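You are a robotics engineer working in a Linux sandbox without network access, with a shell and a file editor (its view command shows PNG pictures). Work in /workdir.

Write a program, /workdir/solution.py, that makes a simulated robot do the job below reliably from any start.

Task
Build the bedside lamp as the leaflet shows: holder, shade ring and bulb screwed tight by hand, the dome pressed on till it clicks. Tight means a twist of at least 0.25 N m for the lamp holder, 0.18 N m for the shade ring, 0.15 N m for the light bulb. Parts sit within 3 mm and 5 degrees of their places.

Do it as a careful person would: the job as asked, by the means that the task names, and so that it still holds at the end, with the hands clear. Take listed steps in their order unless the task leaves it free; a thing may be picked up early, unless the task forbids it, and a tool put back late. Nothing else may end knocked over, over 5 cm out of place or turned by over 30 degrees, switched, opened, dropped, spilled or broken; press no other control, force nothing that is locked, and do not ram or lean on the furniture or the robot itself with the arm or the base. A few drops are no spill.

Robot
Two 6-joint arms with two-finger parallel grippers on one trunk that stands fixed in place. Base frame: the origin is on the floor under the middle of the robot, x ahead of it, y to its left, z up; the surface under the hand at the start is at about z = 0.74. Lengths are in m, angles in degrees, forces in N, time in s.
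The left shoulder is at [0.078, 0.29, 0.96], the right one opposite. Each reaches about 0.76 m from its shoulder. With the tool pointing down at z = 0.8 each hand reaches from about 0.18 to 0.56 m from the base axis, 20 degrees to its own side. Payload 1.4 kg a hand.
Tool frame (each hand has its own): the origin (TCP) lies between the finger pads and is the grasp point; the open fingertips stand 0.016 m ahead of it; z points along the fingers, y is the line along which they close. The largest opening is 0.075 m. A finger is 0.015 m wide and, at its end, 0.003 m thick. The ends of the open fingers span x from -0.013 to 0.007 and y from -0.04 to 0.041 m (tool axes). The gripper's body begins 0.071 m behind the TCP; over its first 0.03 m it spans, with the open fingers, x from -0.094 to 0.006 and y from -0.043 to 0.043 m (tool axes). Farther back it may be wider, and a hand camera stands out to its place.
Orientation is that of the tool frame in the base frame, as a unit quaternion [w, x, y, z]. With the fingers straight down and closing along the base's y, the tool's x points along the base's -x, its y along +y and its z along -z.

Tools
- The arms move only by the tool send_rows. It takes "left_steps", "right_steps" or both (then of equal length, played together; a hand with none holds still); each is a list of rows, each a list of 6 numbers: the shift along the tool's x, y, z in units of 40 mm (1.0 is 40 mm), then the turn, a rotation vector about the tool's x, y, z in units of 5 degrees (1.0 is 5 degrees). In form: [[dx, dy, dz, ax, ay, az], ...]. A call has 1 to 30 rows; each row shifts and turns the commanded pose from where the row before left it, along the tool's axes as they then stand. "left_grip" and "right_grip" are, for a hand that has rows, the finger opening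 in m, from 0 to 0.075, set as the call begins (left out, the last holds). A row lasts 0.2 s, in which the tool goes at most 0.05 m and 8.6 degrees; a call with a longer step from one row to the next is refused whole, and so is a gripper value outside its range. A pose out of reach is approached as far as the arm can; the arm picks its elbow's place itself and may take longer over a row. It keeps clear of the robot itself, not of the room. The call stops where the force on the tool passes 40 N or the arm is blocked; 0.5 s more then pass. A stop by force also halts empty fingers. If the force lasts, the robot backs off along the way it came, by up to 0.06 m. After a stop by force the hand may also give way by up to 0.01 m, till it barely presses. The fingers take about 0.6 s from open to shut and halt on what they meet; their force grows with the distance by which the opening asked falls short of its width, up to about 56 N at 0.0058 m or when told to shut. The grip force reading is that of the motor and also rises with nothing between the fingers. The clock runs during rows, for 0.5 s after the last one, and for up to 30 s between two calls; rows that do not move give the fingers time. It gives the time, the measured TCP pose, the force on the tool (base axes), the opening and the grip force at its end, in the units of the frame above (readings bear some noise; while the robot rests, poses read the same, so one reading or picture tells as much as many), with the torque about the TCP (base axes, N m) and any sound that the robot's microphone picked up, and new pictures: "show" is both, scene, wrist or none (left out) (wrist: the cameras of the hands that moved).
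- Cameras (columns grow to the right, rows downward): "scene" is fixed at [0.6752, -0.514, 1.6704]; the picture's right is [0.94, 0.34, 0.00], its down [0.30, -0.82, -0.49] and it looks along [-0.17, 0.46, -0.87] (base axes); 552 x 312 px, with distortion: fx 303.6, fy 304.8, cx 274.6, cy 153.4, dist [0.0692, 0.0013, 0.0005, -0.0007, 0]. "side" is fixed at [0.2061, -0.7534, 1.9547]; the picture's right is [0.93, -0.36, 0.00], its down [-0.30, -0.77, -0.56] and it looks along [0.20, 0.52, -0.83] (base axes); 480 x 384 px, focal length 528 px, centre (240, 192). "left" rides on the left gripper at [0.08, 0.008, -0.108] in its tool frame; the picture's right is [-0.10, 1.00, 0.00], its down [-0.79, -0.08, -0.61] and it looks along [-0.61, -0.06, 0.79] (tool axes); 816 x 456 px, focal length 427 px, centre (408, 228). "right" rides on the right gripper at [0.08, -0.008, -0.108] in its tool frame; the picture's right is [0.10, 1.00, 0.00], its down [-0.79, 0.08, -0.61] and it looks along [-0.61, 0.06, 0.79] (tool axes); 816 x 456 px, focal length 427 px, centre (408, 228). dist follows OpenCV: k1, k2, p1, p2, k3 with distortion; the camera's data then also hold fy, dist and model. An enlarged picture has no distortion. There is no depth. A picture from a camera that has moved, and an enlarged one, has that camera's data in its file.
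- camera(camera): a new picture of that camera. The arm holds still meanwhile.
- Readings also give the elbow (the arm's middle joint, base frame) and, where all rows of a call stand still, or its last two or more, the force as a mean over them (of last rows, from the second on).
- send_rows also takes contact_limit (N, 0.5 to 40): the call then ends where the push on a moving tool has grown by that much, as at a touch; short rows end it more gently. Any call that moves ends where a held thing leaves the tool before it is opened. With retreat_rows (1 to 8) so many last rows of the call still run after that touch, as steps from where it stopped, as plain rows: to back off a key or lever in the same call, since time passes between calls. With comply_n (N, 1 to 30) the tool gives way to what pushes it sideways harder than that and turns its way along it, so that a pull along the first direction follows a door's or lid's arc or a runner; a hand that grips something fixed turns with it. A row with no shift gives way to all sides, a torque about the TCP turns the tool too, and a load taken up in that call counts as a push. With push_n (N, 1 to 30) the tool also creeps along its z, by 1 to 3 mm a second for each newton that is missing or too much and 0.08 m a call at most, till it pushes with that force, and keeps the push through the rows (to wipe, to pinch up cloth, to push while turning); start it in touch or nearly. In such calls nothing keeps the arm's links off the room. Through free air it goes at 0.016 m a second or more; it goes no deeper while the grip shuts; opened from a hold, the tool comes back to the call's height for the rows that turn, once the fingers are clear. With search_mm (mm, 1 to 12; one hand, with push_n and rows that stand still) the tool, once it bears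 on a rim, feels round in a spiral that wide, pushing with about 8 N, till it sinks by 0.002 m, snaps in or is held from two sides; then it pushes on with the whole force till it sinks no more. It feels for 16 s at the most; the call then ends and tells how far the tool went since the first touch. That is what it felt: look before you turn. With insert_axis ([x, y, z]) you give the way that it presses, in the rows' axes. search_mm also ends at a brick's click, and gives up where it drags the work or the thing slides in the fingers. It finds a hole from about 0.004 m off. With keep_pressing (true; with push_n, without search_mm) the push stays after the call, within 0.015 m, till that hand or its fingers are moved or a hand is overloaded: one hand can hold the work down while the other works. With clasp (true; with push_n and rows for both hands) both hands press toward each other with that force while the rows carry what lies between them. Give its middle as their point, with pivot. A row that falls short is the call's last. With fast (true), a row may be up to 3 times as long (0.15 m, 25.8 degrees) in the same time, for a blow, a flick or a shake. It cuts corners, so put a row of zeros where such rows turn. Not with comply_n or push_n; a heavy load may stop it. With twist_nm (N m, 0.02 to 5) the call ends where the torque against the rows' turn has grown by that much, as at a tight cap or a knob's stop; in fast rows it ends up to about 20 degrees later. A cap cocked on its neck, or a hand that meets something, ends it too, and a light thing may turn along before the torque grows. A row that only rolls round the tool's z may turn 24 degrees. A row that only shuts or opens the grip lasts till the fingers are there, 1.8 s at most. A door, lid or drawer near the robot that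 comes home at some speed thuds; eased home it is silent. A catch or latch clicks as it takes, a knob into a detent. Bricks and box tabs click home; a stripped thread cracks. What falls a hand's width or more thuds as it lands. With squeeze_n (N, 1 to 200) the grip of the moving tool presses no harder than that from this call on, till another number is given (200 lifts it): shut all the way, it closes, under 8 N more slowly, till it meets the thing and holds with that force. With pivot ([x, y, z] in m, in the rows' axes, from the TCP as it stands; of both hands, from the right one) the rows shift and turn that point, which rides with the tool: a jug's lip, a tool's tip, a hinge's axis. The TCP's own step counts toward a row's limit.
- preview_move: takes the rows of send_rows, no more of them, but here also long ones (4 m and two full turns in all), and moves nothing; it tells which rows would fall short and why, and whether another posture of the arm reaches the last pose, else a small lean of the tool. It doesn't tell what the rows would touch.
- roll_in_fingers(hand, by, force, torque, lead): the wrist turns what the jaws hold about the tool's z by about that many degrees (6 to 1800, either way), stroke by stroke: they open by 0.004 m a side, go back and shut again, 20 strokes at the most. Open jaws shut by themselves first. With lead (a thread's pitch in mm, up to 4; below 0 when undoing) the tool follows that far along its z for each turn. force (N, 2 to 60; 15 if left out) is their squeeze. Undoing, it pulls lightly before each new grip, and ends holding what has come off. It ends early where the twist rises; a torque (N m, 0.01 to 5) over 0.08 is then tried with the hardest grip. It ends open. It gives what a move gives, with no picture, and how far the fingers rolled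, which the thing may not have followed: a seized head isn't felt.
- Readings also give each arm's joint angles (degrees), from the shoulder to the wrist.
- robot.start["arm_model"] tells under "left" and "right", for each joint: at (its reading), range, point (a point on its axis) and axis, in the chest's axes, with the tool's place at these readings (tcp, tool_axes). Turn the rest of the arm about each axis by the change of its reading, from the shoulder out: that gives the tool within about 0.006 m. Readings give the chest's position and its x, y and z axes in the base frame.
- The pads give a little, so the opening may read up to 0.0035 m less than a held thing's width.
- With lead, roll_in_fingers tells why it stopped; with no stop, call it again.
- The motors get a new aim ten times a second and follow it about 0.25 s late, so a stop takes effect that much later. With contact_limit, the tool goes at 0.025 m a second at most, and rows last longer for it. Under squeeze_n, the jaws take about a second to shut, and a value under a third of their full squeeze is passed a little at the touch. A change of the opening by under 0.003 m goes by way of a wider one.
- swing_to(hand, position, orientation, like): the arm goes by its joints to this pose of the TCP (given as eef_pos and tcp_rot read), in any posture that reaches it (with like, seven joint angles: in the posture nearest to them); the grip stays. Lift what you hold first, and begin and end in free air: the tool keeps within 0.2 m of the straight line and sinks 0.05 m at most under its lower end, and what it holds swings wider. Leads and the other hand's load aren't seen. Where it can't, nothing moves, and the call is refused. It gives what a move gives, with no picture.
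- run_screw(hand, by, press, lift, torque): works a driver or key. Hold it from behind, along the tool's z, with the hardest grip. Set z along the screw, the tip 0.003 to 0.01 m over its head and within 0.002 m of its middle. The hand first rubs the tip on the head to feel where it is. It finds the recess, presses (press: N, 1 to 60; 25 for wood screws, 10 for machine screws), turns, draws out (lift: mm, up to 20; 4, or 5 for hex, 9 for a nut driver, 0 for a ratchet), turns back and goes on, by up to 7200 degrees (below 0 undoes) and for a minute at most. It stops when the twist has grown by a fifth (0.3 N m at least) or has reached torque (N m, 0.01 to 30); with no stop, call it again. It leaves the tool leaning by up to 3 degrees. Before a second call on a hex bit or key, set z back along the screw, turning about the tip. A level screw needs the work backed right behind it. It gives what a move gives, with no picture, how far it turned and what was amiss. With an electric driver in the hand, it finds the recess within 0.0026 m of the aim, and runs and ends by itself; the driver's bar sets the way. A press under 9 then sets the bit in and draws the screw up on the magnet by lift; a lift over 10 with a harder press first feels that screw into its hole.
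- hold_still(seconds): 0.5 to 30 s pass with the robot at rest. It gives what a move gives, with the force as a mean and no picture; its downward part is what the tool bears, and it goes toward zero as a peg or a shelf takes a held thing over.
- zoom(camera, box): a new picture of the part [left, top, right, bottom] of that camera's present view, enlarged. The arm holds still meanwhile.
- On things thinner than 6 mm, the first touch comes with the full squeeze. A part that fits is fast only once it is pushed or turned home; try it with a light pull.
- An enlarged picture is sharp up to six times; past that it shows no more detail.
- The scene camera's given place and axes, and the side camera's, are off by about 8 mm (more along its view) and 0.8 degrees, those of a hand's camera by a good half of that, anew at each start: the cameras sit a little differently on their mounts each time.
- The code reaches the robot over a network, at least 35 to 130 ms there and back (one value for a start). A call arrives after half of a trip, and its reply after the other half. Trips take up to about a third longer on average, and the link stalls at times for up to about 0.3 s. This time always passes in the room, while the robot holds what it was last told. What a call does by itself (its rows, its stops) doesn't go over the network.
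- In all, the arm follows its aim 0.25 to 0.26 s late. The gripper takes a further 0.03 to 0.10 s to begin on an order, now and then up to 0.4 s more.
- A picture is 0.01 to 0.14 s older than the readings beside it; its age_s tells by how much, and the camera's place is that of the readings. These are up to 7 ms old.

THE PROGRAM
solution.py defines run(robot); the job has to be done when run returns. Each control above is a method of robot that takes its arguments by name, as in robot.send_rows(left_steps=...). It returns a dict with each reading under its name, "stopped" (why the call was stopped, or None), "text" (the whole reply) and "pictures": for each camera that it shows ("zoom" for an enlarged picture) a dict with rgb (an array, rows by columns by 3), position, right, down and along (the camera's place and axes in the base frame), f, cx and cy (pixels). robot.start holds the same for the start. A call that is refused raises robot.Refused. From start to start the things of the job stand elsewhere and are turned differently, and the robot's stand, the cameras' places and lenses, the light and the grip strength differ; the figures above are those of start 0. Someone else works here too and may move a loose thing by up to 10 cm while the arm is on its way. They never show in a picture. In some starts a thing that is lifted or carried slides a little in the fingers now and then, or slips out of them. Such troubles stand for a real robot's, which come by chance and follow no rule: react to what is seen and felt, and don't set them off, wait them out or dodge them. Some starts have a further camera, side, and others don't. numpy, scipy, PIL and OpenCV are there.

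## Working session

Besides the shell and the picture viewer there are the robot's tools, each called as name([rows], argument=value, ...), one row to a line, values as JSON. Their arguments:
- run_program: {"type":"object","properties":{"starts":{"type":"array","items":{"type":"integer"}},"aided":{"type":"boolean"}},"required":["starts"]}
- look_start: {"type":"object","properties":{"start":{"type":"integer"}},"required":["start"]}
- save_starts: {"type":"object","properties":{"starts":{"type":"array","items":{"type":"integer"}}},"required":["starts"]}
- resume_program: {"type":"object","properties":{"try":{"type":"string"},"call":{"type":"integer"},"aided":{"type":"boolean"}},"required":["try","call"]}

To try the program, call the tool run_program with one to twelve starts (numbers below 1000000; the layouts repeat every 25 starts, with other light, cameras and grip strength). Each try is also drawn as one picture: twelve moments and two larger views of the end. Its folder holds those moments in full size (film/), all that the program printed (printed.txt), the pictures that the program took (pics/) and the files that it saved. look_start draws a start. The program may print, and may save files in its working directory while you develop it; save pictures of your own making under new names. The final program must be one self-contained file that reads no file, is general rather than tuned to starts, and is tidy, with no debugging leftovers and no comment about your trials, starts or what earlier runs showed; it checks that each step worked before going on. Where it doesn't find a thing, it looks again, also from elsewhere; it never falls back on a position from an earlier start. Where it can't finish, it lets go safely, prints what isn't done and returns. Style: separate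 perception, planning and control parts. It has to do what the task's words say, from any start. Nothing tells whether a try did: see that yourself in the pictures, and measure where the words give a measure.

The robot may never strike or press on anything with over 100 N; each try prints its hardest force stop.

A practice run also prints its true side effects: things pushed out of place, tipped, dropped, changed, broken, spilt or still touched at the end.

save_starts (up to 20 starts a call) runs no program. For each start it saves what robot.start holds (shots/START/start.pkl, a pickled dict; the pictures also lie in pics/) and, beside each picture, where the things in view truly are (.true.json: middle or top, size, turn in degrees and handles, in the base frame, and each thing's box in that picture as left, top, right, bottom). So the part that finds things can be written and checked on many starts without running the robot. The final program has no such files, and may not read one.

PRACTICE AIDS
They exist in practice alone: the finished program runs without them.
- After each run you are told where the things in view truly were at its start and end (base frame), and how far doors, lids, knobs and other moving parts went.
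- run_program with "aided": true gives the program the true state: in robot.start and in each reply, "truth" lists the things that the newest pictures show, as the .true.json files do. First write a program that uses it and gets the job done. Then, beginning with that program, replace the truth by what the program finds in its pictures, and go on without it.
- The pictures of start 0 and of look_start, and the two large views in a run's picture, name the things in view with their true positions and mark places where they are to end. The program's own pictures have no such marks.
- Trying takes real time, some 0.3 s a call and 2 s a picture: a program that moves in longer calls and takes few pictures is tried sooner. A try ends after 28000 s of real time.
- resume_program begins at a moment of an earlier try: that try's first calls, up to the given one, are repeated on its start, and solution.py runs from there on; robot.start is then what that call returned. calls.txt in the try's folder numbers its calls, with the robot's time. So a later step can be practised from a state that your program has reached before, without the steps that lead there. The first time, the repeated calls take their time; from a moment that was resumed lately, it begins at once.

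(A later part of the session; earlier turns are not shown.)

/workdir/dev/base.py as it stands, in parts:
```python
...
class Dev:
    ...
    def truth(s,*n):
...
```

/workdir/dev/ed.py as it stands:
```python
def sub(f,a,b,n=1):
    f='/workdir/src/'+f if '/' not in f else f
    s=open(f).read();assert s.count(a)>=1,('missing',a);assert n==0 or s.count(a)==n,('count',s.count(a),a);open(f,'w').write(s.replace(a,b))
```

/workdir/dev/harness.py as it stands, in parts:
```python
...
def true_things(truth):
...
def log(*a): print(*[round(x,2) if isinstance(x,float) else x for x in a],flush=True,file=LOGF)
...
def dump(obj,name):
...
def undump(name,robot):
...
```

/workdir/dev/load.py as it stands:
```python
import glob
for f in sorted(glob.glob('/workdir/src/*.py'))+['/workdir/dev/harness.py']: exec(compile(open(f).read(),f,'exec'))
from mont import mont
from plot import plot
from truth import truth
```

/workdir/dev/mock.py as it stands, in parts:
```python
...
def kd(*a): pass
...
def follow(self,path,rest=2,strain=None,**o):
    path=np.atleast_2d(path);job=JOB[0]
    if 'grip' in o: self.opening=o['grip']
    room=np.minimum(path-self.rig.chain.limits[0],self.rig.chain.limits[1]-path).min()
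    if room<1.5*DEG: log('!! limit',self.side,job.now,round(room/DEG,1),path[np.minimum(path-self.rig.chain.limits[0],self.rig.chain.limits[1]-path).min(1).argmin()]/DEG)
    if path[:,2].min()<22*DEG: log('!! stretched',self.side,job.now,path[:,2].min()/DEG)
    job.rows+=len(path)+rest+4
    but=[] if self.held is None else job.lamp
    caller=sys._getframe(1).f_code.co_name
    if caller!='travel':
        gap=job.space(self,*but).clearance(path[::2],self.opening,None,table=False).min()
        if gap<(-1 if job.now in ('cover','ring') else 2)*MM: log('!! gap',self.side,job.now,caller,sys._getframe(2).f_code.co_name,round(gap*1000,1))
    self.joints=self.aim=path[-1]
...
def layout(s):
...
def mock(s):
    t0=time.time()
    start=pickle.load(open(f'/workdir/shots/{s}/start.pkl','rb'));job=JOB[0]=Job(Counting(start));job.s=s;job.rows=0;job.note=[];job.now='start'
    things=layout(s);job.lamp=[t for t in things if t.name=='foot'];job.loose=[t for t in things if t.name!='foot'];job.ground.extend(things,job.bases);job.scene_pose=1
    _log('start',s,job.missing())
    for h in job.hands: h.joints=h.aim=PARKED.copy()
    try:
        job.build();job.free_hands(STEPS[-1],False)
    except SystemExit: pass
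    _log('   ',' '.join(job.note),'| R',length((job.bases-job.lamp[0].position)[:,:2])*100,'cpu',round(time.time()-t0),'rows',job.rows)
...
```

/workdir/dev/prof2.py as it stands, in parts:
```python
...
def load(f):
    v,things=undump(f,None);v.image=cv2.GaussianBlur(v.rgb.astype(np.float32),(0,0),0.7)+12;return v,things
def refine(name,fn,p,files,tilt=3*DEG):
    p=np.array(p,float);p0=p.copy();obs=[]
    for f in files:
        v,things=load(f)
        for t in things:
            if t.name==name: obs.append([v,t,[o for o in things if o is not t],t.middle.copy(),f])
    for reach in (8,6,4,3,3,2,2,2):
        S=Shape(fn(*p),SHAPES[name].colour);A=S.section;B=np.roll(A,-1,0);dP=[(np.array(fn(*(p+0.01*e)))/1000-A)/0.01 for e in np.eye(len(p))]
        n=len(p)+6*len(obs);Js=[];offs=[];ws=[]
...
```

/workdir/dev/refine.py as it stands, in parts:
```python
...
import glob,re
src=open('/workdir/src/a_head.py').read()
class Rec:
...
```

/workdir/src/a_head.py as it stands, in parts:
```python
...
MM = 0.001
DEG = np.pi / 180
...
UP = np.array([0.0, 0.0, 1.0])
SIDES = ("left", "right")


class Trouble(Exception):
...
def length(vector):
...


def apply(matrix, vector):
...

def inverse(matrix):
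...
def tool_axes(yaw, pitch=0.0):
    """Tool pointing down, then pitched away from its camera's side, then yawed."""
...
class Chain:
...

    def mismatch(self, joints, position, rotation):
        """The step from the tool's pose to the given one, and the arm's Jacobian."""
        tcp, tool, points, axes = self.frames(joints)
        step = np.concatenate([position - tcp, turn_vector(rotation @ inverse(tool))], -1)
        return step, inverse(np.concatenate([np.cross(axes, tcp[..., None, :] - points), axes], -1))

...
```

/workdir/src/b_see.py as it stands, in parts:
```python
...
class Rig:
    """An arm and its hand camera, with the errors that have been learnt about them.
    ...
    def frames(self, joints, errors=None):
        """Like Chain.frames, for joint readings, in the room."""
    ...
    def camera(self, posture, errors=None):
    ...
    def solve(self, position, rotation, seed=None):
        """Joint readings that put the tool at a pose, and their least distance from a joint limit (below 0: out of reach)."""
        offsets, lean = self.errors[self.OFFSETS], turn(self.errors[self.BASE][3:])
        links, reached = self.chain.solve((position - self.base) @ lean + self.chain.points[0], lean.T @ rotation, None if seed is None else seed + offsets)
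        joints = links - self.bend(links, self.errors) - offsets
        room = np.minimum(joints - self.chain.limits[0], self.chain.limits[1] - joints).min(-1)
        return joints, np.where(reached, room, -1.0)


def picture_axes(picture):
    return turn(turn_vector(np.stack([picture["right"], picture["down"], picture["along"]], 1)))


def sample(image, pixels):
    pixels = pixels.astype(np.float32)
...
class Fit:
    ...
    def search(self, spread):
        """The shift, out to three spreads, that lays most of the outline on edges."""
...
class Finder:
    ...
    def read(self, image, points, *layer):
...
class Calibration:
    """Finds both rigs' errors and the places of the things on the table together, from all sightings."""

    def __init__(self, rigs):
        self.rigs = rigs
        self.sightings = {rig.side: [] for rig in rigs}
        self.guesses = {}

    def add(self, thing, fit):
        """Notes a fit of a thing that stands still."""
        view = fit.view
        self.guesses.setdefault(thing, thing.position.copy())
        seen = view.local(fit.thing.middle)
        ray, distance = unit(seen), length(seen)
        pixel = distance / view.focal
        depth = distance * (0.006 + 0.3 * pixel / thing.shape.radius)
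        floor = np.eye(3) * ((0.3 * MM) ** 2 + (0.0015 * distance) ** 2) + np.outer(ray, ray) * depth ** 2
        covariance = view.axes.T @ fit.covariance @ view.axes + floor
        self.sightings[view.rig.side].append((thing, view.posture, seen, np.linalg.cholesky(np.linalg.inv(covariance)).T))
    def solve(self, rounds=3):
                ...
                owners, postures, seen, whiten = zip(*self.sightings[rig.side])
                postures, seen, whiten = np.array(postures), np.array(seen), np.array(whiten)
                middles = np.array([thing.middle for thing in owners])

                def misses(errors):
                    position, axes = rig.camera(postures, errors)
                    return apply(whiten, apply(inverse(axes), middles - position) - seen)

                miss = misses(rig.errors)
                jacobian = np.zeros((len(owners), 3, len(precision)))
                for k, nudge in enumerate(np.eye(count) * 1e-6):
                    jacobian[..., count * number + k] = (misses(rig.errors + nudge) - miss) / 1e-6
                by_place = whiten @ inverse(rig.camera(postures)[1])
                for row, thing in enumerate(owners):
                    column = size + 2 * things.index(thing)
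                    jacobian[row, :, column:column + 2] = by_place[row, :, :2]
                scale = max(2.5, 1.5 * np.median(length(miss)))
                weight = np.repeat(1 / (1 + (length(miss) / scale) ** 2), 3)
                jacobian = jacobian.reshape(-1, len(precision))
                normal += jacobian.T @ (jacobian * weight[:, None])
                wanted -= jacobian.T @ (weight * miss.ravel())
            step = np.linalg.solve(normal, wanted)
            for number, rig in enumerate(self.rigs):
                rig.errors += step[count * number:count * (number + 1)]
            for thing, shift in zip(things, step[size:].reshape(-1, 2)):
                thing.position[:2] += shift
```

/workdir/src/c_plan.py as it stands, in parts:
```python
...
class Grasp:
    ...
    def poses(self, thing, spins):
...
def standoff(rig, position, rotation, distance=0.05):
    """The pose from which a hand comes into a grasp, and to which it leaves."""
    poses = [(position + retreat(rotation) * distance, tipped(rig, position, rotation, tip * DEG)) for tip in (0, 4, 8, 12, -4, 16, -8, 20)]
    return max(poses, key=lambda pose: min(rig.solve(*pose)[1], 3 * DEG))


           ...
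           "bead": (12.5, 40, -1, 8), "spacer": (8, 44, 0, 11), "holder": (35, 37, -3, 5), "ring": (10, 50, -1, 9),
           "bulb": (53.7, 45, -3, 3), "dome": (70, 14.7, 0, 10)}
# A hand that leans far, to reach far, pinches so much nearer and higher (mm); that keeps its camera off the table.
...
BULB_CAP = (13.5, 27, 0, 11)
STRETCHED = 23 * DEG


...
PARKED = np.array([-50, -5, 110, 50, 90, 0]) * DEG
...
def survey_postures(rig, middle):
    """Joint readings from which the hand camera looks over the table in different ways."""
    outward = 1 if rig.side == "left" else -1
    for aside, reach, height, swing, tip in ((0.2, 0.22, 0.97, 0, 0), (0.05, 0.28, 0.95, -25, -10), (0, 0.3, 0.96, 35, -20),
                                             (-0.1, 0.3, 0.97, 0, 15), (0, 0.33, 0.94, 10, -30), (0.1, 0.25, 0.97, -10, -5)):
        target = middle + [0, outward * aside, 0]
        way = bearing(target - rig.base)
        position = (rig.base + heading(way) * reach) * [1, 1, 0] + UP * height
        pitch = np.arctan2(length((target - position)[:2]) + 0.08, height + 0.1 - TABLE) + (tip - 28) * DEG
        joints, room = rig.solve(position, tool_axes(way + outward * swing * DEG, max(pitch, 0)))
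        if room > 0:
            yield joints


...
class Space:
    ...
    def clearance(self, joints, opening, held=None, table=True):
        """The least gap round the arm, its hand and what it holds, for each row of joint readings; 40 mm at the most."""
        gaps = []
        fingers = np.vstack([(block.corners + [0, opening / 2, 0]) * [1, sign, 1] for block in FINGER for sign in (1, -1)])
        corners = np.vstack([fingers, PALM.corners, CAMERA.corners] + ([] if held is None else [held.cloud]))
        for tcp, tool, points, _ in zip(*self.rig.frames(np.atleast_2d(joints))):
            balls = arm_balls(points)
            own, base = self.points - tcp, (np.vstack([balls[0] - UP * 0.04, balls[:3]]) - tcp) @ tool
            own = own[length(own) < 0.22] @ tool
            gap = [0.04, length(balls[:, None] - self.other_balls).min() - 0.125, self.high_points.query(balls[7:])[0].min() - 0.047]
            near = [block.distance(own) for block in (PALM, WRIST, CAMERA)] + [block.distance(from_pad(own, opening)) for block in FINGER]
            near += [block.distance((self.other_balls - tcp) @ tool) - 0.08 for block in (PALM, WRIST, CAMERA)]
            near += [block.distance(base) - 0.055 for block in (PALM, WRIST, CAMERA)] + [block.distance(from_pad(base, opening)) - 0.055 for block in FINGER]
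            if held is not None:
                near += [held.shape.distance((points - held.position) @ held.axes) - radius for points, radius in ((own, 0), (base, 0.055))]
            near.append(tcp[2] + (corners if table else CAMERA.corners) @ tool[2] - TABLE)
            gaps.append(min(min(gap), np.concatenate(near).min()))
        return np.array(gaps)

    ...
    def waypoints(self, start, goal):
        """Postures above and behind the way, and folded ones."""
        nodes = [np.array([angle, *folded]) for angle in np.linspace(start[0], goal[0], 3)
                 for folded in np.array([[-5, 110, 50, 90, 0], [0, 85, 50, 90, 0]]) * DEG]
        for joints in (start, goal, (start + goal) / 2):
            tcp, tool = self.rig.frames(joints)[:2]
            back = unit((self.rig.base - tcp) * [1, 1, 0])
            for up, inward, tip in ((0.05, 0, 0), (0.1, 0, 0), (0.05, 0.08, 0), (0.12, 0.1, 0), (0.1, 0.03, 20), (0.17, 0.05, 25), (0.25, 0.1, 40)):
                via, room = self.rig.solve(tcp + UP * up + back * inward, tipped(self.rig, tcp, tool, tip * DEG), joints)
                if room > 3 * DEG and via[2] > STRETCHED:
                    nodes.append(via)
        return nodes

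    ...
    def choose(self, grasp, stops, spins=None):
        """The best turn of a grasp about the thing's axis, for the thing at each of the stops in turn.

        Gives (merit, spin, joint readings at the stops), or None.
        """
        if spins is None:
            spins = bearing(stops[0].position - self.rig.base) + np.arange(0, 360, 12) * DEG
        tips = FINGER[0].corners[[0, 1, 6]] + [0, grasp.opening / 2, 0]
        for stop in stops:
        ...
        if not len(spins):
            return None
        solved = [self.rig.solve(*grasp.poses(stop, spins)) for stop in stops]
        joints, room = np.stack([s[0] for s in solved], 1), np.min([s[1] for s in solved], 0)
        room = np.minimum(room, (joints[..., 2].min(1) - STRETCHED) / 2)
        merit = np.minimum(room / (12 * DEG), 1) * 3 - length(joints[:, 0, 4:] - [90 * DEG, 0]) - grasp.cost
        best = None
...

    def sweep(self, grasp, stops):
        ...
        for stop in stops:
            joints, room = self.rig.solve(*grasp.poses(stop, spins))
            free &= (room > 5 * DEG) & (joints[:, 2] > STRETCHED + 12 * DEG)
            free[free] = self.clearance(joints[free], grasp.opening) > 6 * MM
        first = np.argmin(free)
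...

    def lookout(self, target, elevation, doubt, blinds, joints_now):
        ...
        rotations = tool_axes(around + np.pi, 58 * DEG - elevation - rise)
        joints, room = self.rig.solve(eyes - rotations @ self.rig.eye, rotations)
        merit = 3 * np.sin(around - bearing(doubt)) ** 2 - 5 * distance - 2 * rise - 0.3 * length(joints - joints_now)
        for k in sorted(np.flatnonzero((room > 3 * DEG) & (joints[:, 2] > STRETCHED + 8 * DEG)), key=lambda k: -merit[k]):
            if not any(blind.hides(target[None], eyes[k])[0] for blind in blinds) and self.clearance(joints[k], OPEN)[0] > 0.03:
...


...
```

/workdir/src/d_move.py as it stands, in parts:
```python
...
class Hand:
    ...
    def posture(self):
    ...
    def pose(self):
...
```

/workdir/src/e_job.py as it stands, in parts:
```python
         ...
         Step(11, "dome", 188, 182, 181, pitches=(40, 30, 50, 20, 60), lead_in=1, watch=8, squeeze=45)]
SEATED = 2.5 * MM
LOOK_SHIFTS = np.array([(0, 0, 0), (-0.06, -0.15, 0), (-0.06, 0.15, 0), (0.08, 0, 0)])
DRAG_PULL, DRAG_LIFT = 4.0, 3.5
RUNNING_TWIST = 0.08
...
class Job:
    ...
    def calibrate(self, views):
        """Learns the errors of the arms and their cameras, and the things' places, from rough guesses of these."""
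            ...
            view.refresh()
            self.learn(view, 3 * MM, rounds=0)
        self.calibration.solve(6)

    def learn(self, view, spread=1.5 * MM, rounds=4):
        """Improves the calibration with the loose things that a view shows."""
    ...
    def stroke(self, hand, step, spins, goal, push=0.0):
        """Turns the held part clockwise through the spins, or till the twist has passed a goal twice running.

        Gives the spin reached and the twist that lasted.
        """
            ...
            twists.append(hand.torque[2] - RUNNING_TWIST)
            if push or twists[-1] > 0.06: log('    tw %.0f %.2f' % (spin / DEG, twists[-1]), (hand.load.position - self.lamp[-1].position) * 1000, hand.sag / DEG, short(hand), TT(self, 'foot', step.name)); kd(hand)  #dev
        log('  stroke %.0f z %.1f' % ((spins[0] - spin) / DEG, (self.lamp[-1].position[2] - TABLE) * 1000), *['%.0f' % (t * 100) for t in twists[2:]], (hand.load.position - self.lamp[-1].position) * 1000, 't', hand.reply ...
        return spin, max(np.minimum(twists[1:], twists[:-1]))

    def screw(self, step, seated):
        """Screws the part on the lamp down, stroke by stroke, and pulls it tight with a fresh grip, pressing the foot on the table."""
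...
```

```bash
cd /workdir; cat > /tmp/e1.py <<'EOF'
exec(open('/workdir/dev/ed.py').read())
sub('b_see.py','''    """Finds both rigs' errors and the places of the things on the table together, from all sightings."""

    def __init__(self, rigs):
        self.rigs = rigs
''','''    """Finds both rigs' errors and the places of the things on the table together, from all sightings.

    The sightings cannot tell a shift of the whole; that is pinned by the tool lying about where it is read in a middling posture.
    """

    MIDDLING = np.array([0, 12, 95, 73, 90, 0]) * DEG

    def __init__(self, rigs):
        self.rigs, self.pin = rigs, 30 * MM
''')
sub('b_see.py','''                miss = misses(rig.errors)
                jacobian = np.zeros((len(owners), 3, len(precision)))
''','''                miss = misses(rig.errors)
                jacobian = np.zeros((len(owners) + 1, 3, len(precision)))
''')
sub('b_see.py','''                    return apply(whiten, apply(inverse(axes), middles - position) - seen)
''','''                    drift = rig.frames(self.MIDDLING, errors)[0] - rig.chain.pose(self.MIDDLING)[0]
                    return np.vstack([apply(whiten, apply(inverse(axes), middles - position) - seen), drift / self.pin])
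''')
sub('b_see.py','''                weight = np.repeat(1 / (1 + (length(miss) / scale) ** 2), 3)
''','''                weight = np.repeat(np.append(1 / (1 + (length(miss[:-1]) / scale) ** 2), 1), 3)
''')
sub('e_job.py','''            self.learn(view, 3 * MM, rounds=0)
        self.calibration.solve(6)''','''            self.learn(view, 3 * MM, rounds=0)
        self.calibration.pin = PIN
        self.calibration.solve(6)''')
sub('e_job.py','SEATED = 2.5 * MM\n','SEATED = 2.5 * MM\nPIN = 3 * MM\n')
EOF
python /tmp/e1.py
cat > dev/recal.py <<'EOF'
exec(open('/workdir/dev/prof2.py').read().split('def refine')[0])
import types
def replay(run,pins=(1.0,3*MM)):
    s=int(run.split('start')[1]);T=true_things(truth(s))
    scene,loose=load(sorted(glob.glob(f'/workdir/runs/{run}/v*_scene.pkl'))[0])
    fs=sorted(glob.glob(f'/workdir/runs/{run}/v*_stock.pkl'));views=[];n0=int(fs[0].split('/v')[-1][:3])
    rigs={}
    for i,f in enumerate(fs):
        v,_=load(f)
        if v.rig is None: break
        v.rig=rigs.setdefault(v.rig.side,v.rig);views.append(v)
    job=Job.__new__(Job);job.hands=[types.SimpleNamespace(rig=rigs[sd],held=None) for sd in SIDES]
    for r in rigs.values(): r.errors=r.expected.copy()
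    job.calibration=Calibration([h.rig for h in job.hands]);job.loose=loose;job.lamp=[]
    global PIN
    PIN=30*MM;job.calibrate(views)
    for pin in pins:
        job.calibration.pin=pin;job.calibration.solve(6)
        seen=list(job.calibration.guesses)
        d=np.array([min((t.position-u.position for u in T if u.name==t.name),key=length) for t in seen])[:,:2]*1000;d=d[length(d)<30]
        res=[]
        for r in rigs.values():
            owners,postures,sn,wh=zip(*job.calibration.sightings[r.side]);p,a=r.camera(np.array(postures))
            res+=list(length(apply(np.array(wh),apply(inverse(a),np.array([t.middle for t in owners])-p)-np.array(sn))))
        print(run,'pin',pin,'mean',d.mean(0),'sd',d.std(0),'res %.2f %.2f'%(np.median(res),np.percentile(res,90)),*[(r.errors[Rig.BASE][:3]*1000,r.errors[3:6]/DEG,(r.frames(Calibration.MIDDLING)[0]-r.chain.pose(Calibration.MIDDLING)[0])*1000) for r in rigs.values()],flush=True)
    dump(job.calibration.rigs,f'/workdir/dev/cv/rigs{s}.pkl')
for run in sys.argv[1:]: replay(run)
EOF
export OMP_NUM_THREADS=1; (python dev/recal.py 043_start17 043_start15 042_start12 042_start11 042_start4 | sed 's/array//g' > /tmp/r1.txt 2>&1 &  python dev/recal.py 043_start22 043_start23 042_start14 042_start20 042_start24 | sed 's/array//g' > /tmp/r2.txt 2>&1; wait); cat /tmp/r1.txt /tmp/r2.txt
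```

```text
043_start17 pin 1.0 mean [-3.   6.6] sd [3.3 2.9] res 0.59 1.30 (([20.7,  4.4, -9.7]), ([7. , 0.3, 0.6]), ([-8.6,  4.5, -1.4])) (([-13.8,   0.9,   1.1]), ([-3.7, -1.3, -3.6]), ([ 2.6,  4.2, -0.2]))
043_start17 pin 0.003 mean [-0.6  1.7] sd [1.7 1.9] res 0.61 1.28 (([25.9,  2.7, -9.6]), ([7. , 0.3, 0.6]), ([-3.3,  0.7, -1.3])) (([-13.5,  -0.6,   0.9]), ([-3.7, -1.3, -3.6]), ([ 2.8,  0.3, -0.3]))
043_start15 pin 1.0 mean [ 6.3 -0.2] sd [1.4 0.6] res 0.44 0.82 (([ 9.6, -2.5, -3.3]), ([1. , 1.1, 1.1]), ([ 3.6,  0.7, -0.4])) (([-8.7, -1. ,  1. ]), ([-4.2, -1.9, -4. ]), ([8.7, 0.6, 0.7]))
043_start15 pin 0.003 mean [ 0.5 -1. ] sd [0.7 0.5] res 0.45 0.82 (([ 5.1, -2.2, -3.2]), ([1. , 1.1, 1.1]), ([-0.9,  0.1, -0.3])) (([-15.3,  -0.7,   0.9]), ([-4.2, -1.9, -4. ]), ([ 2. , -0. ,  0.7]))
042_start12 pin 1.0 mean [-4.6  5.7] sd [1.2 1. ] res 0.66 1.13 (([20.6,  5. , -6.7]), ([ 6. , -0.4,  2.3]), ([-5.2,  2.8, -0.2])) (([ 7. ,  5.9, -5.4]), ([ 2.9,  0.5, -1.1]), ([-4. ,  4.5, -0. ]))
042_start12 pin 0.003 mean [-0.6  2.4] sd [0.9 0.8] res 0.66 1.13 (([25.2,  2.3, -6.6]), ([ 6. , -0.4,  2.3]), ([-0.6, -0.2, -0.2])) (([10.8,  3.2, -5.4]), ([ 2.9,  0.5, -1.1]), ([-0.3,  1.4, -0. ]))
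042_start11 pin 1.0 mean [-9.7  0.8] sd [1.1 1.2] res 0.51 1.05 (([-4.9, -2.8, -5.4]), ([ 0.9,  0.7, -0.4]), ([-10. ,  -0.1,  -2. ])) (([-1.6,  0.6, -4.4]), ([ 1.5, -0.3,  0.2]), ([-9.1,  0.5, -0.7]))
042_start11 pin 0.003 mean [-1.1  0.5] sd [1.1 1.1] res 0.51 1.07 (([ 3.9, -2.7, -5.1]), ([ 0.9,  0.7, -0.4]), ([-1.1, -0.2, -1.8])) (([ 6.9,  0.5, -4.3]), ([ 1.5, -0.3,  0.2]), ([-0.6,  0.2, -0.6]))
042_start4 pin 1.0 mean [-12.3   8.6] sd [0.7 0.5] res 0.45 0.79 (([-17.7,   8.5,  -1.5]), ([-1.5, -0.6, -0.9]), ([-11.6,   7.9,  -0.1])) (([ 3.4,  6.3, -4.9]), ([3.7, 0.3, 3.5]), ([-11.5,   9.2,   0.6]))
042_start4 pin 0.003 mean [-2.1  1.3] sd [0.5 0.5] res 0.45 0.78 (([-6.9,  1.9, -1.5]), ([-1.5, -0.6, -0.9]), ([-0.7,  0.8, -0.1])) (([13.4, -0.6, -4.8]), ([3.6, 0.3, 3.5]), ([-1.4,  2. ,  0.6]))
043_start22 pin 1.0 mean [0.6 0.9] sd [0.8 0.6] res 0.46 0.79 (([-6.3, -0.3,  0.2]), ([-1.8,  0.5, -1.8]), ([ 0.9,  2.9, -0.1])) (([-12.2,   0.3,   0.8]), ([-3.2, -0.4,  0.9]), ([1.3, 1.7, 0.3]))
043_start22 pin 0.003 mean [-0.5 -1. ] sd [0.8 0.6] res 0.46 0.79 (([-7.1, -2.1,  0.2]), ([-1.8,  0.5, -1.8]), ([ 0.1,  0.9, -0. ])) (([-13.3,  -1.4,   0.7]), ([-3.2, -0.4,  0.9]), ([ 0.1, -0.2,  0.3]))
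043_start23 pin 1.0 mean [2.4 4.9] sd [1.4 0.9] res 0.51 1.08 (([-2.3,  0.9, -1.6]), ([-0.9,  0.8, -1.4]), ([ 1.3,  5.1, -0.5])) (([ 6. ,  2. , -0.2]), ([ 0.8, -0.8,  2.6]), ([4. , 5.2, 0.4]))
043_start23 pin 0.003 mean [-0.1  0.3] sd [0.9 0.9] res 0.51 1.07 (([-3.9, -2.7, -1.6]), ([-0.9,  0.8, -1.4]), ([-0.4,  0.7, -0.4])) (([ 2.9, -1.7, -0.2]), ([ 0.8, -0.8,  2.6]), ([0.9, 0.9, 0.4]))
042_start14 pin 1.0 mean [11.3 -5.6] sd [1. 1.] res 0.63 1.22 (([-2. , -5.9, -1.9]), ([-3.6, -0.5, -0.7]), ([12.7, -6.5, -0.9])) (([13.7, -6.5, -3.1]), ([ 0.3, -1.3,  1.6]), ([12.3, -3.8,  0.3]))
042_start14 pin 0.003 mean [ 0.2 -1.2] sd [1.1 1.1] res 0.63 1.23 (([-13.8,  -2. ,  -1.8]), ([-3.6, -0.5, -0.7]), ([ 1. , -2.1, -0.8])) (([ 2.8, -2.6, -3.3]), ([ 0.3, -1.3,  1.6]), ([1.4, 0.4, 0.3]))
042_start20 pin 1.0 mean [-3.2  1.8] sd [2.7 1.3] res 0.51 1.06 (([-0.4, -1. , -4.7]), ([1.8, 1.2, 1.5]), ([-8.7,  2.2, -1.2])) (([-5.2, -4.8, -0.8]), ([-1. , -2.9, -0.4]), ([-1.5,  2.1,  0.3]))
042_start20 pin 0.003 mean [ 0.6 -0.5] sd [1.4 1. ] res 0.54 1.06 (([ 5.8, -1.5, -4.5]), ([1.8, 1.2, 1.5]), ([-2.4,  0.3, -1.1])) (([-2.2, -5.3, -0.9]), ([-1. , -2.8, -0.4]), ([1.5, 0.1, 0.2]))
042_start24 pin 1.0 mean [-4.1 -5.2] sd [1.  1.3] res 0.52 0.93 (([-0.3, -3.3, -5. ]), ([-0.1,  0.5,  1.9]), ([-0.7, -4.7, -1.3])) (([18.6, -0.9, -7.6]), ([5.2, 1.8, 0.4]), ([-3.8, -5.2, -0.4]))
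042_start24 pin 0.003 mean [-1.7 -0.6] sd [0.8 1.1] res 0.52 0.93 (([ 1. ,  0.2, -4.9]), ([-0.1,  0.5,  1.9]), ([ 0.6, -0.5, -1.2])) (([21.4,  2.7, -7.5]), ([5.2, 1.8, 0.4]), ([-1. , -1. , -0.4]))
```

```bash
cd /workdir; sed -e 's/PIN=30\*MM;job.calibrate(views)/PIN=3*MM;job.calibration.pin=PIN;job.calibrate(views)/' -e 's/pins=(1.0,3\*MM)/pins=(3*MM,)/' -e "s/'res %.2f %.2f'%(np.median(res),np.percentile(res,90))/len(seen),len(res),'res %.2f %.2f'%(np.median(res),np.percentile(res,90))/" dev/recal.py > dev/recal2.py
export OMP_NUM_THREADS=1; (python dev/recal2.py 043_start17 043_start15 042_start12 042_start11 042_start4 040_start0 040_start1 040_start2 040_start3 041_start5 041_start6 041_start8 041_start19| sed 's/array//g' > /tmp/r1.txt 2>&1 &  python dev/recal2.py 043_start22 043_start23 042_start14 042_start20 042_start24 041_start10 041_start13 041_start18 042_start7 042_start9 042_start21 043_start16| sed 's/array//g' > /tmp/r2.txt 2>&1; wait); cat /tmp/r1.txt /tmp/r2.txt | cut -c1-190
```

```text
043_start17 pin 0.003 mean [-0.6  1.7] sd [1.7 1.9] 12 89 res 0.61 1.34 (([25.8,  2.6, -9.5]), ([7. , 0.3, 0.6]), ([-3.3,  0.7, -1.2])) (([-13.5,  -0.6,   0.9]), ([-3.7, -1.3, -3.6]), ([ 2.8
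043_start15 pin 0.003 mean [ 0.5 -1. ] sd [0.7 0.5] 11 87 res 0.45 0.83 (([ 5.1, -2.2, -3.2]), ([1. , 1.1, 1.1]), ([-0.9,  0.1, -0.3])) (([-15.3,  -0.7,   0.9]), ([-4.2, -1.9, -4. ]), ([ 2. 
042_start12 pin 0.003 mean [-0.6  2.4] sd [0.9 0.9] 13 103 res 0.65 1.12 (([25.2,  2.3, -6.7]), ([ 6. , -0.4,  2.3]), ([-0.6, -0.2, -0.2])) (([10.8,  3.2, -5.4]), ([ 2.9,  0.5, -1.1]), ([-0.
042_start11 pin 0.003 mean [-1.1  0.6] sd [1.1 1.1] 12 93 res 0.52 1.06 (([ 3.9, -2.8, -5.1]), ([ 0.9,  0.7, -0.4]), ([-1.1, -0.2, -1.7])) (([ 6.9,  0.5, -4.3]), ([ 1.5, -0.3,  0.2]), ([-0.6
042_start4 pin 0.003 mean [-2.1  1.2] sd [0.6 0.6] 12 91 res 0.45 0.84 (([-6.8,  1.7, -1.7]), ([-1.5, -0.6, -0.9]), ([-0.7,  0.7, -0.3])) (([13.5, -0.6, -4.8]), ([3.6, 0.3, 3.5]), ([-1.3,  2
040_start0 pin 0.003 mean [-0.   1.2] sd [1.  0.7] 9 81 res 0.45 0.79 (([ 8.4, -1. , -4.1]), ([2. , 0.4, 0.2]), ([ 0.1,  0.8, -0.4])) (([-2.9, -0.2, -1.7]), ([-1.1, -0.6,  0.1]), ([1.3, 1.2,
040_start1 pin 0.003 mean [-0.8 -0.8] sd [0.4 0.4] 11 130 res 0.58 1.01 (([ 2.6, -4.5, -2. ]), ([ 0.6,  1.1, -1.7]), ([-0.5, -0.1,  1.2])) (([ 3.8, -2.5, -2.1]), ([ 0.9, -0.7,  1.9]), ([-0.1
040_start2 pin 0.003 mean [-1.1  1. ] sd [1.  0.6] 12 169 res 0.54 0.97 (([11.6, -0.4, -4.7]), ([ 3.1,  0.2, -1.7]), ([-0.9,  1.3,  0.8])) (([-4.4, -2.3,  0.1]), ([-1.3, -1.4, -0. ]), ([1.2,
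040_start3 pin 0.003 mean [-0.3  1.7] sd [0.6 0.5] 9 82 res 0.69 1.13 (([18.4,  5. , -4.9]), ([ 4.3, -1.2,  2.3]), ([1. , 0.4, 0.8])) (([-4.5,  5.5, -1.2]), ([-1.2,  2.3, -1.4]), ([ 0.4,  0.
041_start5 pin 0.003 mean [-1.2 -0.8] sd [0.7 0.6] 13 156 res 0.53 1.09 (([-3.1, -2.1, -3.1]), ([-0.8,  2.7,  2.1]), ([-0.2,  0.7, -0.1])) (([17.4,  0. , -6.9]), ([4. , 2. , 1.9]), ([-0.9, -
041_start6 pin 0.003 mean [0.3 0.8] sd [0.5 0.3] 13 102 res 0.44 0.74 (([-1. ,  1.4, -2.1]), ([-0.4, -0.9, -0.4]), ([ 0.4,  0.7, -0.5])) (([27.1,  5. , -6.3]), ([ 6.4,  0.3, -2.9]), ([0.7, 1
041_start8 pin 0.003 mean [0.3 1.5] sd [1.6 0.7] 13 106 res 0.38 0.73 (([ 7.2, -2.8, -4. ]), ([2.1, 2.2, 0. ]), ([-1.8,  1.8,  0.3])) (([-2.1, -0.8, -0.2]), ([-1. , -1.5, -3. ]), ([2.3, 0.2,
041_start19 pin 0.003 mean [-2.6 -0.3] sd [0.8 0.7] 12 101 res 0.52 0.85 (([ 5.9, -2.9, -2.6]), ([ 1.8,  0.7, -0.7]), ([-2. , -0.9, -0.1])) (([ 5.9, -2.3, -2.7]), ([ 1.8, -1.8, -0.7]), ([-0.
043_start22 pin 0.003 mean [-0.5 -1. ] sd [0.8 0.6] 13 100 res 0.45 0.79 (([-7.1, -2.1,  0.1]), ([-1.8,  0.5, -1.8]), ([ 0.1,  0.9, -0.1])) (([-13.3,  -1.4,   0.8]), ([-3.2, -0.4,  0.9]), ([
043_start23 pin 0.003 mean [-0.2  0.3] sd [1.  0.9] 12 93 res 0.52 1.06 (([-3.9, -2.8, -1.6]), ([-0.9,  0.8, -1.4]), ([-0.4,  0.7, -0.5])) (([ 2.9, -1.7, -0.3]), ([ 0.8, -0.8,  2.6]), ([0.9,
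042_start14 pin 0.003 mean [ 0.2 -1. ] sd [1.1 1.1] 12 97 res 0.65 1.24 (([-14. ,  -1.8,  -1.5]), ([-3.6, -0.4, -0.7]), ([ 0.8, -2. , -0.7])) (([ 2.7, -2.6, -3.1]), ([ 0.2, -1.3,  1.6]), ([1
042_start20 pin 0.003 mean [ 0.6 -0.4] sd [1.5 1. ] 13 87 res 0.51 1.07 (([ 5.8, -1.5, -4.5]), ([1.9, 1.2, 1.5]), ([-2.4,  0.2, -1.1])) (([-2.1, -5.3, -0.9]), ([-1. , -2.8, -0.4]), ([1.5, 0.
042_start24 pin 0.003 mean [-1.7 -0.6] sd [0.8 1.1] 11 87 res 0.51 0.88 (([ 1. ,  0.2, -4.9]), ([-0.1,  0.5,  1.9]), ([ 0.6, -0.5, -1.2])) (([21.4,  2.7, -7.5]), ([5.2, 1.8, 0.4]), ([-1. , -
041_start10 pin 0.003 mean [-1.1  0.2] sd [0.9 0.9] 13 100 res 0.43 0.88 (([ 8.1,  3.5, -3.3]), ([ 1.6, -2.4, -0.8]), ([ 0.7, -0.4, -0.5])) (([-4.2,  1.4, -2.7]), ([-0.9,  0.3, -0.4]), ([-0.
041_start13 pin 0.003 mean [ 1.  -0.2] sd [1.1 0.5] 13 277 res 0.60 1.25 (([ 2.1, -4.8, -4.3]), ([ 0.5,  2.6, -0.9]), ([0.4, 0.2, 1. ])) (([-1.4, -3.4, -2.4]), ([-0.4, -1. , -0.9]), ([ 2.5, 
041_start18 pin 0.003 mean [ 0.5 -1.4] sd [0.8 0.5] 7 70 res 0.54 1.08 (([15.2,  2.6, -6.2]), ([ 3.1, -3. ,  0.8]), ([ 1.2, -1.8, -1.2])) (([-3.8,  0.3, -0.2]), ([-0.8, -1.2, -0.4]), ([-0.7,
042_start7 pin 0.003 mean [-0.5 -1.4] sd [0.4 0.5] 12 101 res 0.39 0.69 (([ 8.1,  3.3, -1.7]), ([ 2. , -1.4,  3.5]), ([ 0.7, -1.7,  0.6])) (([-12.3,  -0.4,   0.7]), ([-2.9,  0.2,  1.8]), ([-
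042_start9 pin 0.003 mean [-0.7 -0.5] sd [0.9 0.8] 12 91 res 0.45 0.77 (([ 4.7,  2.7, -2.5]), ([ 1.1, -0.1,  4.9]), ([-0.5, -1. , -0.4])) (([ 6.5,  3.6, -2.2]), ([ 1.5,  0.6, -3. ]), ([ 0. ,
042_start21 pin 0.003 mean [-1.1 -0.2] sd [1.2 0.5] 13 104 res 0.45 0.78 (([ 7.3, -2.9, -4.6]), ([ 2. ,  0.5, -1.6]), ([-1.3, -0.5, -0.2])) (([-18.3,   1.4,   3.1]), ([-4.2, -0.8, -2.3]), ([
043_start16 pin 0.003 mean [0.7 1.5] sd [0.6 0.5] 13 110 res 0.38 0.80 (([-13.1,   5.2,   2.2]), ([-3.3, -2.3,  0.9]), ([1.1, 1.1, 2.2])) (([-7. , -0.9, -0.6]), ([-1.7, -1.4, -0.7]), ([0.8, 
```

```bash
cd /workdir; cat > /tmp/e2.py <<'EOF'
exec(open('/workdir/dev/ed.py').read())
sub('b_see.py','self.rigs, self.pin = rigs, 30 * MM','self.rigs = rigs')
sub('b_see.py','drift / self.pin','drift / (3 * MM)')
sub('e_job.py','        self.calibration.pin = PIN\n','')
sub('e_job.py','PIN = 3 * MM\n','')
sub('b_see.py','''        joints = links - self.bend(links, self.errors) - offsets
        room = np.minimum(joints - self.chain.limits[0], self.chain.limits[1] - joints).min(-1)
        return joints, np.where(reached, room, -1.0)
''','''        joints = links - self.bend(links, self.errors) - offsets
        return joints, np.where(reached, self.chain.room(joints), -1.0)

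    def plan(self, position, rotation, seed=None):
        """Like solve, but stricter: the true joints, which the readings are off from, need room too, and the elbow needs some bend."""
        joints, room = self.solve(position, rotation, seed)
        true, reached = self.chain.solve(position, rotation, joints)
        bend = np.minimum(joints, true)[..., 2] - STRETCHED
        return joints, np.where(reached, np.min([room, self.chain.room(true), bend / 3], 0), -1.0)
''')
sub('a_head.py','''    def mismatch(self''','''    def room(self, joints):
        """The least distance of a joint from its limits."""
        return np.minimum(joints - self.limits[0], self.limits[1] - joints).min(-1)

    def mismatch(self''')
sub('a_head.py','''SIDES = ("left", "right")
''','''SIDES = ("left", "right")
STRETCHED = 21 * DEG
''')
sub('c_plan.py','STRETCHED = 23 * DEG\n','')
sub('c_plan.py','min(rig.solve(*pose)[1], 3 * DEG)','min(rig.plan(*pose)[1], 3 * DEG)')
sub('c_plan.py','joints, room = rig.solve(position, tool_axes(way','joints, room = rig.plan(position, tool_axes(way')
sub('c_plan.py','via, room = self.rig.solve(','via, room = self.rig.plan(')
sub('c_plan.py','if room > 3 * DEG and via[2] > STRETCHED:','if room > 2 * DEG:')
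sub('c_plan.py','solved = [self.rig.solve(','solved = [self.rig.plan(')
sub('c_plan.py','        room = np.minimum(room, (joints[..., 2].min(1) - STRETCHED) / 2)\n','')
sub('c_plan.py','''            joints, room = self.rig.solve(*grasp.poses(stop, spins))
            free &= (room > 5 * DEG) & (joints[:, 2] > STRETCHED + 12 * DEG)
''','''            joints, room = self.rig.plan(*grasp.poses(stop, spins))
            free &= room > 5.5 * DEG
''')
sub('c_plan.py','joints, room = self.rig.solve(eyes','joints, room = self.rig.plan(eyes')
sub('c_plan.py','np.flatnonzero((room > 3 * DEG) & (joints[:, 2] > STRETCHED + 8 * DEG))','np.flatnonzero(room > 3 * DEG)')
sub('c_plan.py','''            gap = [0.04, length(balls[:, None] - self.other_balls).min() - 0.125, self.high_points.query(balls[7:])[0].min() - 0.047]
''','''            gap = [0.04, length(balls[:, None] - self.other_balls).min() - 0.125, self.high_points.query(balls[7:])[0].min() - 0.047,
                   length((points[5] - points[0])[:2]) - 0.07]
''')
sub('c_plan.py','''        """The least gap round the arm, its hand and what it holds, for each row of joint readings; 40 mm at the most."""''','''        """The least gap round the arm, its hand and what it holds, for each row of joint readings; 40 mm at the most.

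        The wrist also has to keep off the base's axis, where the robot cannot follow a pose.
        """''')
sub('c_plan.py','"dome": (70, 14.7, 0, 10)','"dome": (71.5, 14.7, 0, 10)')
EOF
python /tmp/e2.py; grep -n "points\[5\]\|5:" src/*.py | head; python - <<'EOF'
exec(open('/workdir/dev/load.py').read())
start=pickle.load(open('/workdir/shots/0/start.pkl','rb'));r=Rig(start,'left')
for q in (PARKED,np.array([0,12,95,73,90,0])*DEG,np.array([0,-5,110,50,90,0])*DEG,np.array([0,0,85,50,90,0])*DEG):
    t,_,p,_=r.chain.frames(q);print(q/DEG,(p-p[0])*1000,length((p-p[0])[:,:2])*1000)
print(r.chain.limits/DEG)
EOF
```

```text
src/a_head.py:141:            if np.abs(step).max() < 2e-5:
src/a_head.py:377:    return np.concatenate([points[..., :1, :]] + links + [points[..., 5:, :]], -2)
src/b_see.py:37:        return (np.cross(UP, (points[..., 5:, :] + tcp[..., None, :]) / 2 - points) * axes).sum(-1) * errors[self.FLEX]
src/b_see.py:407:            if len(points) > 15:
src/c_plan.py:161:                   length((points[5] - points[0])[:2]) - 0.07]
src/e_job.py:99:            if self.space(hand).clearance(joints, OPEN)[0] > 0.025:
src/e_job.py:174:            if credit(finders, base, self.things(base)) < 0.55:
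src/e_job.py:219:        if fit.support < 0.45:
[-50.  -5. 110.  50.  90.   0.] [[  0.    0.    0. ]
 [ 12.9  15.3  40.9]
 [ -1.9  -2.3 303.9]
 [160.2 190.9 298.4]
 [203.3 242.3 248. ]
 [189.9 226.3 199.4]] [  0.   20.    3.  249.2 316.3 295.4]
[ 0. 12. 95. 73. 90.  0.] [[  0.    0.    0. ]
 [ 20.   -0.   40.9]
 [ 74.9  -0.1 299.1]
 [326.8  -0.1 284.9]
 [366.2  -0.  210.8]
 [326.8  -0.  175.6]] [  0.   20.   74.9 326.8 366.2 326.8]
[  0.  -5. 110.  50.  90.   0.] [[  0.    0.    0. ]
 [ 20.   -0.   40.9]
 [ -3.   -0.1 303.9]
 [249.2  -0.1 298.4]
 [316.3  -0.  248. ]
 [295.4  -0.  199.4]] [  0.   20.    3.  249.2 316.3 295.4]
[ 0.  0. 85. 50. 90.  0.] [[  0.    0.    0. ]
 [ 20.   -0.   40.9]
 [ 20.   -0.1 304.9]
 [258.9  -0.1 386. ]
 [339.1  -0.  361.6]
 [336.2  -0.  308.8]] [  0.   20.   20.  258.9 339.1 336.2]
[[-148.  -88.    2.  -88.    2. -118.]
 [ 173.  118.  175.   88.  178.  118.]]
```

```bash
cd /workdir; python - <<'EOF'
import glob,re,numpy as np
for f in sorted(glob.glob('runs/04[0-3]_*/log.txt')):
    v=[];w=[]
    for l in open(f):
        if l.startswith('  stroke') or l.startswith('    tw'):
            m=re.search(r'\[([^\]]*)\]',l);(v if l.startswith('  stroke') else w).append(np.linalg.norm(np.array(m.group(1).split(),float)[:2]))
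    if v: print(f.split('/')[1],len(v),'%.1f %.1f'%(np.median(v),np.max(v)),'| tw %.1f %.1f'%(np.median(w or [0]),np.max(w or [0])),end='  ;  ')
EOF
```

```text
040_start0 27 2.3 9.2 | tw 1.7 3.1  ;  040_start1 24 5.0 9.3 | tw 2.5 9.0  ;  040_start2 27 2.2 9.8 | tw 1.8 4.1  ;  040_start3 27 2.9 9.4 | tw 2.1 4.0  ;  041_start10 26 2.5 5.5 | tw 3.0 4.5  ;  041_start13 27 3.3 8.4 | tw 3.1 8.4  ;  041_start18 23 5.1 9.8 | tw 3.2 6.6  ;  041_start19 23 3.4 7.7 | tw 1.1 5.9  ;  041_start24 16 3.5 7.9 | tw 1.7 4.9  ;  041_start4 27 4.3 8.1 | tw 1.4 5.2  ;  041_start5 26 1.6 5.7 | tw 1.5 4.5  ;  041_start6 27 2.5 10.7 | tw 1.8 10.7  ;  041_start8 27 2.1 4.2 | tw 2.4 4.1  ;  042_start11 28 2.6 10.4 | tw 1.2 8.6  ;  042_start12 25 2.1 8.9 | tw 1.1 8.5  ;  042_start14 27 2.9 4.7 | tw 1.1 3.9  ;  042_start15 10 6.2 9.3 | tw 0.5 5.5  ;  042_start16 11 5.8 8.8 | tw 2.5 4.4  ;  042_start20 23 4.9 8.2 | tw 3.6 7.3  ;  042_start21 23 4.1 11.2 | tw 2.7 8.7  ;  042_start24 25 3.9 8.1 | tw 0.9 5.3  ;  042_start4 27 1.7 4.4 | tw 1.5 3.6  ;  042_start7 26 2.0 9.9 | tw 2.0 4.0  ;  042_start9 24 1.7 10.2 | tw 0.8 9.0  ;  043_start15 25 3.7 9.3 | tw 2.0 6.1  ;  043_start16 25 1.1 9.4 | tw 1.6 9.6  ;  043_start17 12 17.9 65.3 | tw 8.1 35.6  ;  043_start22 27 3.1 7.4 | tw 0.7 3.0  ;  043_start23 26 2.3 4.8 | tw 2.1 3.8  ;  043_start40 25 2.9 9.3 | tw 1.5 8.9  ;  
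```

```bash
cd /workdir; cat > /tmp/e3.py <<'EOF'
exec(open('/workdir/dev/ed.py').read())
sub('e_job.py','''kd(hand)  #dev
        log('  stroke''','''kd(hand)  #dev
            if length((hand.load.position - self.lamp[-1].position)[:2]) > 16 * MM:
                log('!! off axis')  #dev
                break
        log('  stroke''')
sub('e_job.py','''till the twist has passed a goal twice running.
''','''till the twist has passed a goal twice running or the hand strays off the axis.
''')
sub('/workdir/dev/mock.py','''    things=layout(s);''','''    if os.path.exists(f'/workdir/dev/cv/rigs{s%25}.pkl'):
        rigs=undump(f'/workdir/dev/cv/rigs{(s+int(os.environ.get("ROT",0)))%25}.pkl',None)
        for h,r in zip(job.hands,rigs): h.rig.errors=r.errors.copy()
    things=layout(s);''')
sub('/workdir/dev/mock.py','''    if path[:,2].min()<22*DEG''','''    true,ok=self.rig.chain.solve(*self.rig.frames(path)[:2],path);room=self.rig.chain.room(true)
    if room.min()<0.5*DEG or true[:,2].min()<22*DEG or not ok.all(): log('!! true',self.side,job.now,sys._getframe(1).f_code.co_name,sys._getframe(2).f_code.co_name,ok.all(),true[room.argmin()]/DEG,true[:,2].min()/DEG)
    if path[:,2].min()<22*DEG''')
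EOF
python /tmp/e3.py; export OMP_NUM_THREADS=1; (python dev/mock.py 17 12 0 1 2 3 4 5 6 7 8 9 > /tmp/m1.txt 2>&1 & python dev/mock.py 10 11 13 14 15 16 18 19 20 21 22 23 24 > /tmp/m2.txt 2>&1; wait); cat /tmp/m1.txt /tmp/m2.txt | grep -v DRAG | cut -c1-260
```

```text
Still running in the background as job /tmp/bash_jobs.1000/4dde34ee76cc (pid 11466).
```

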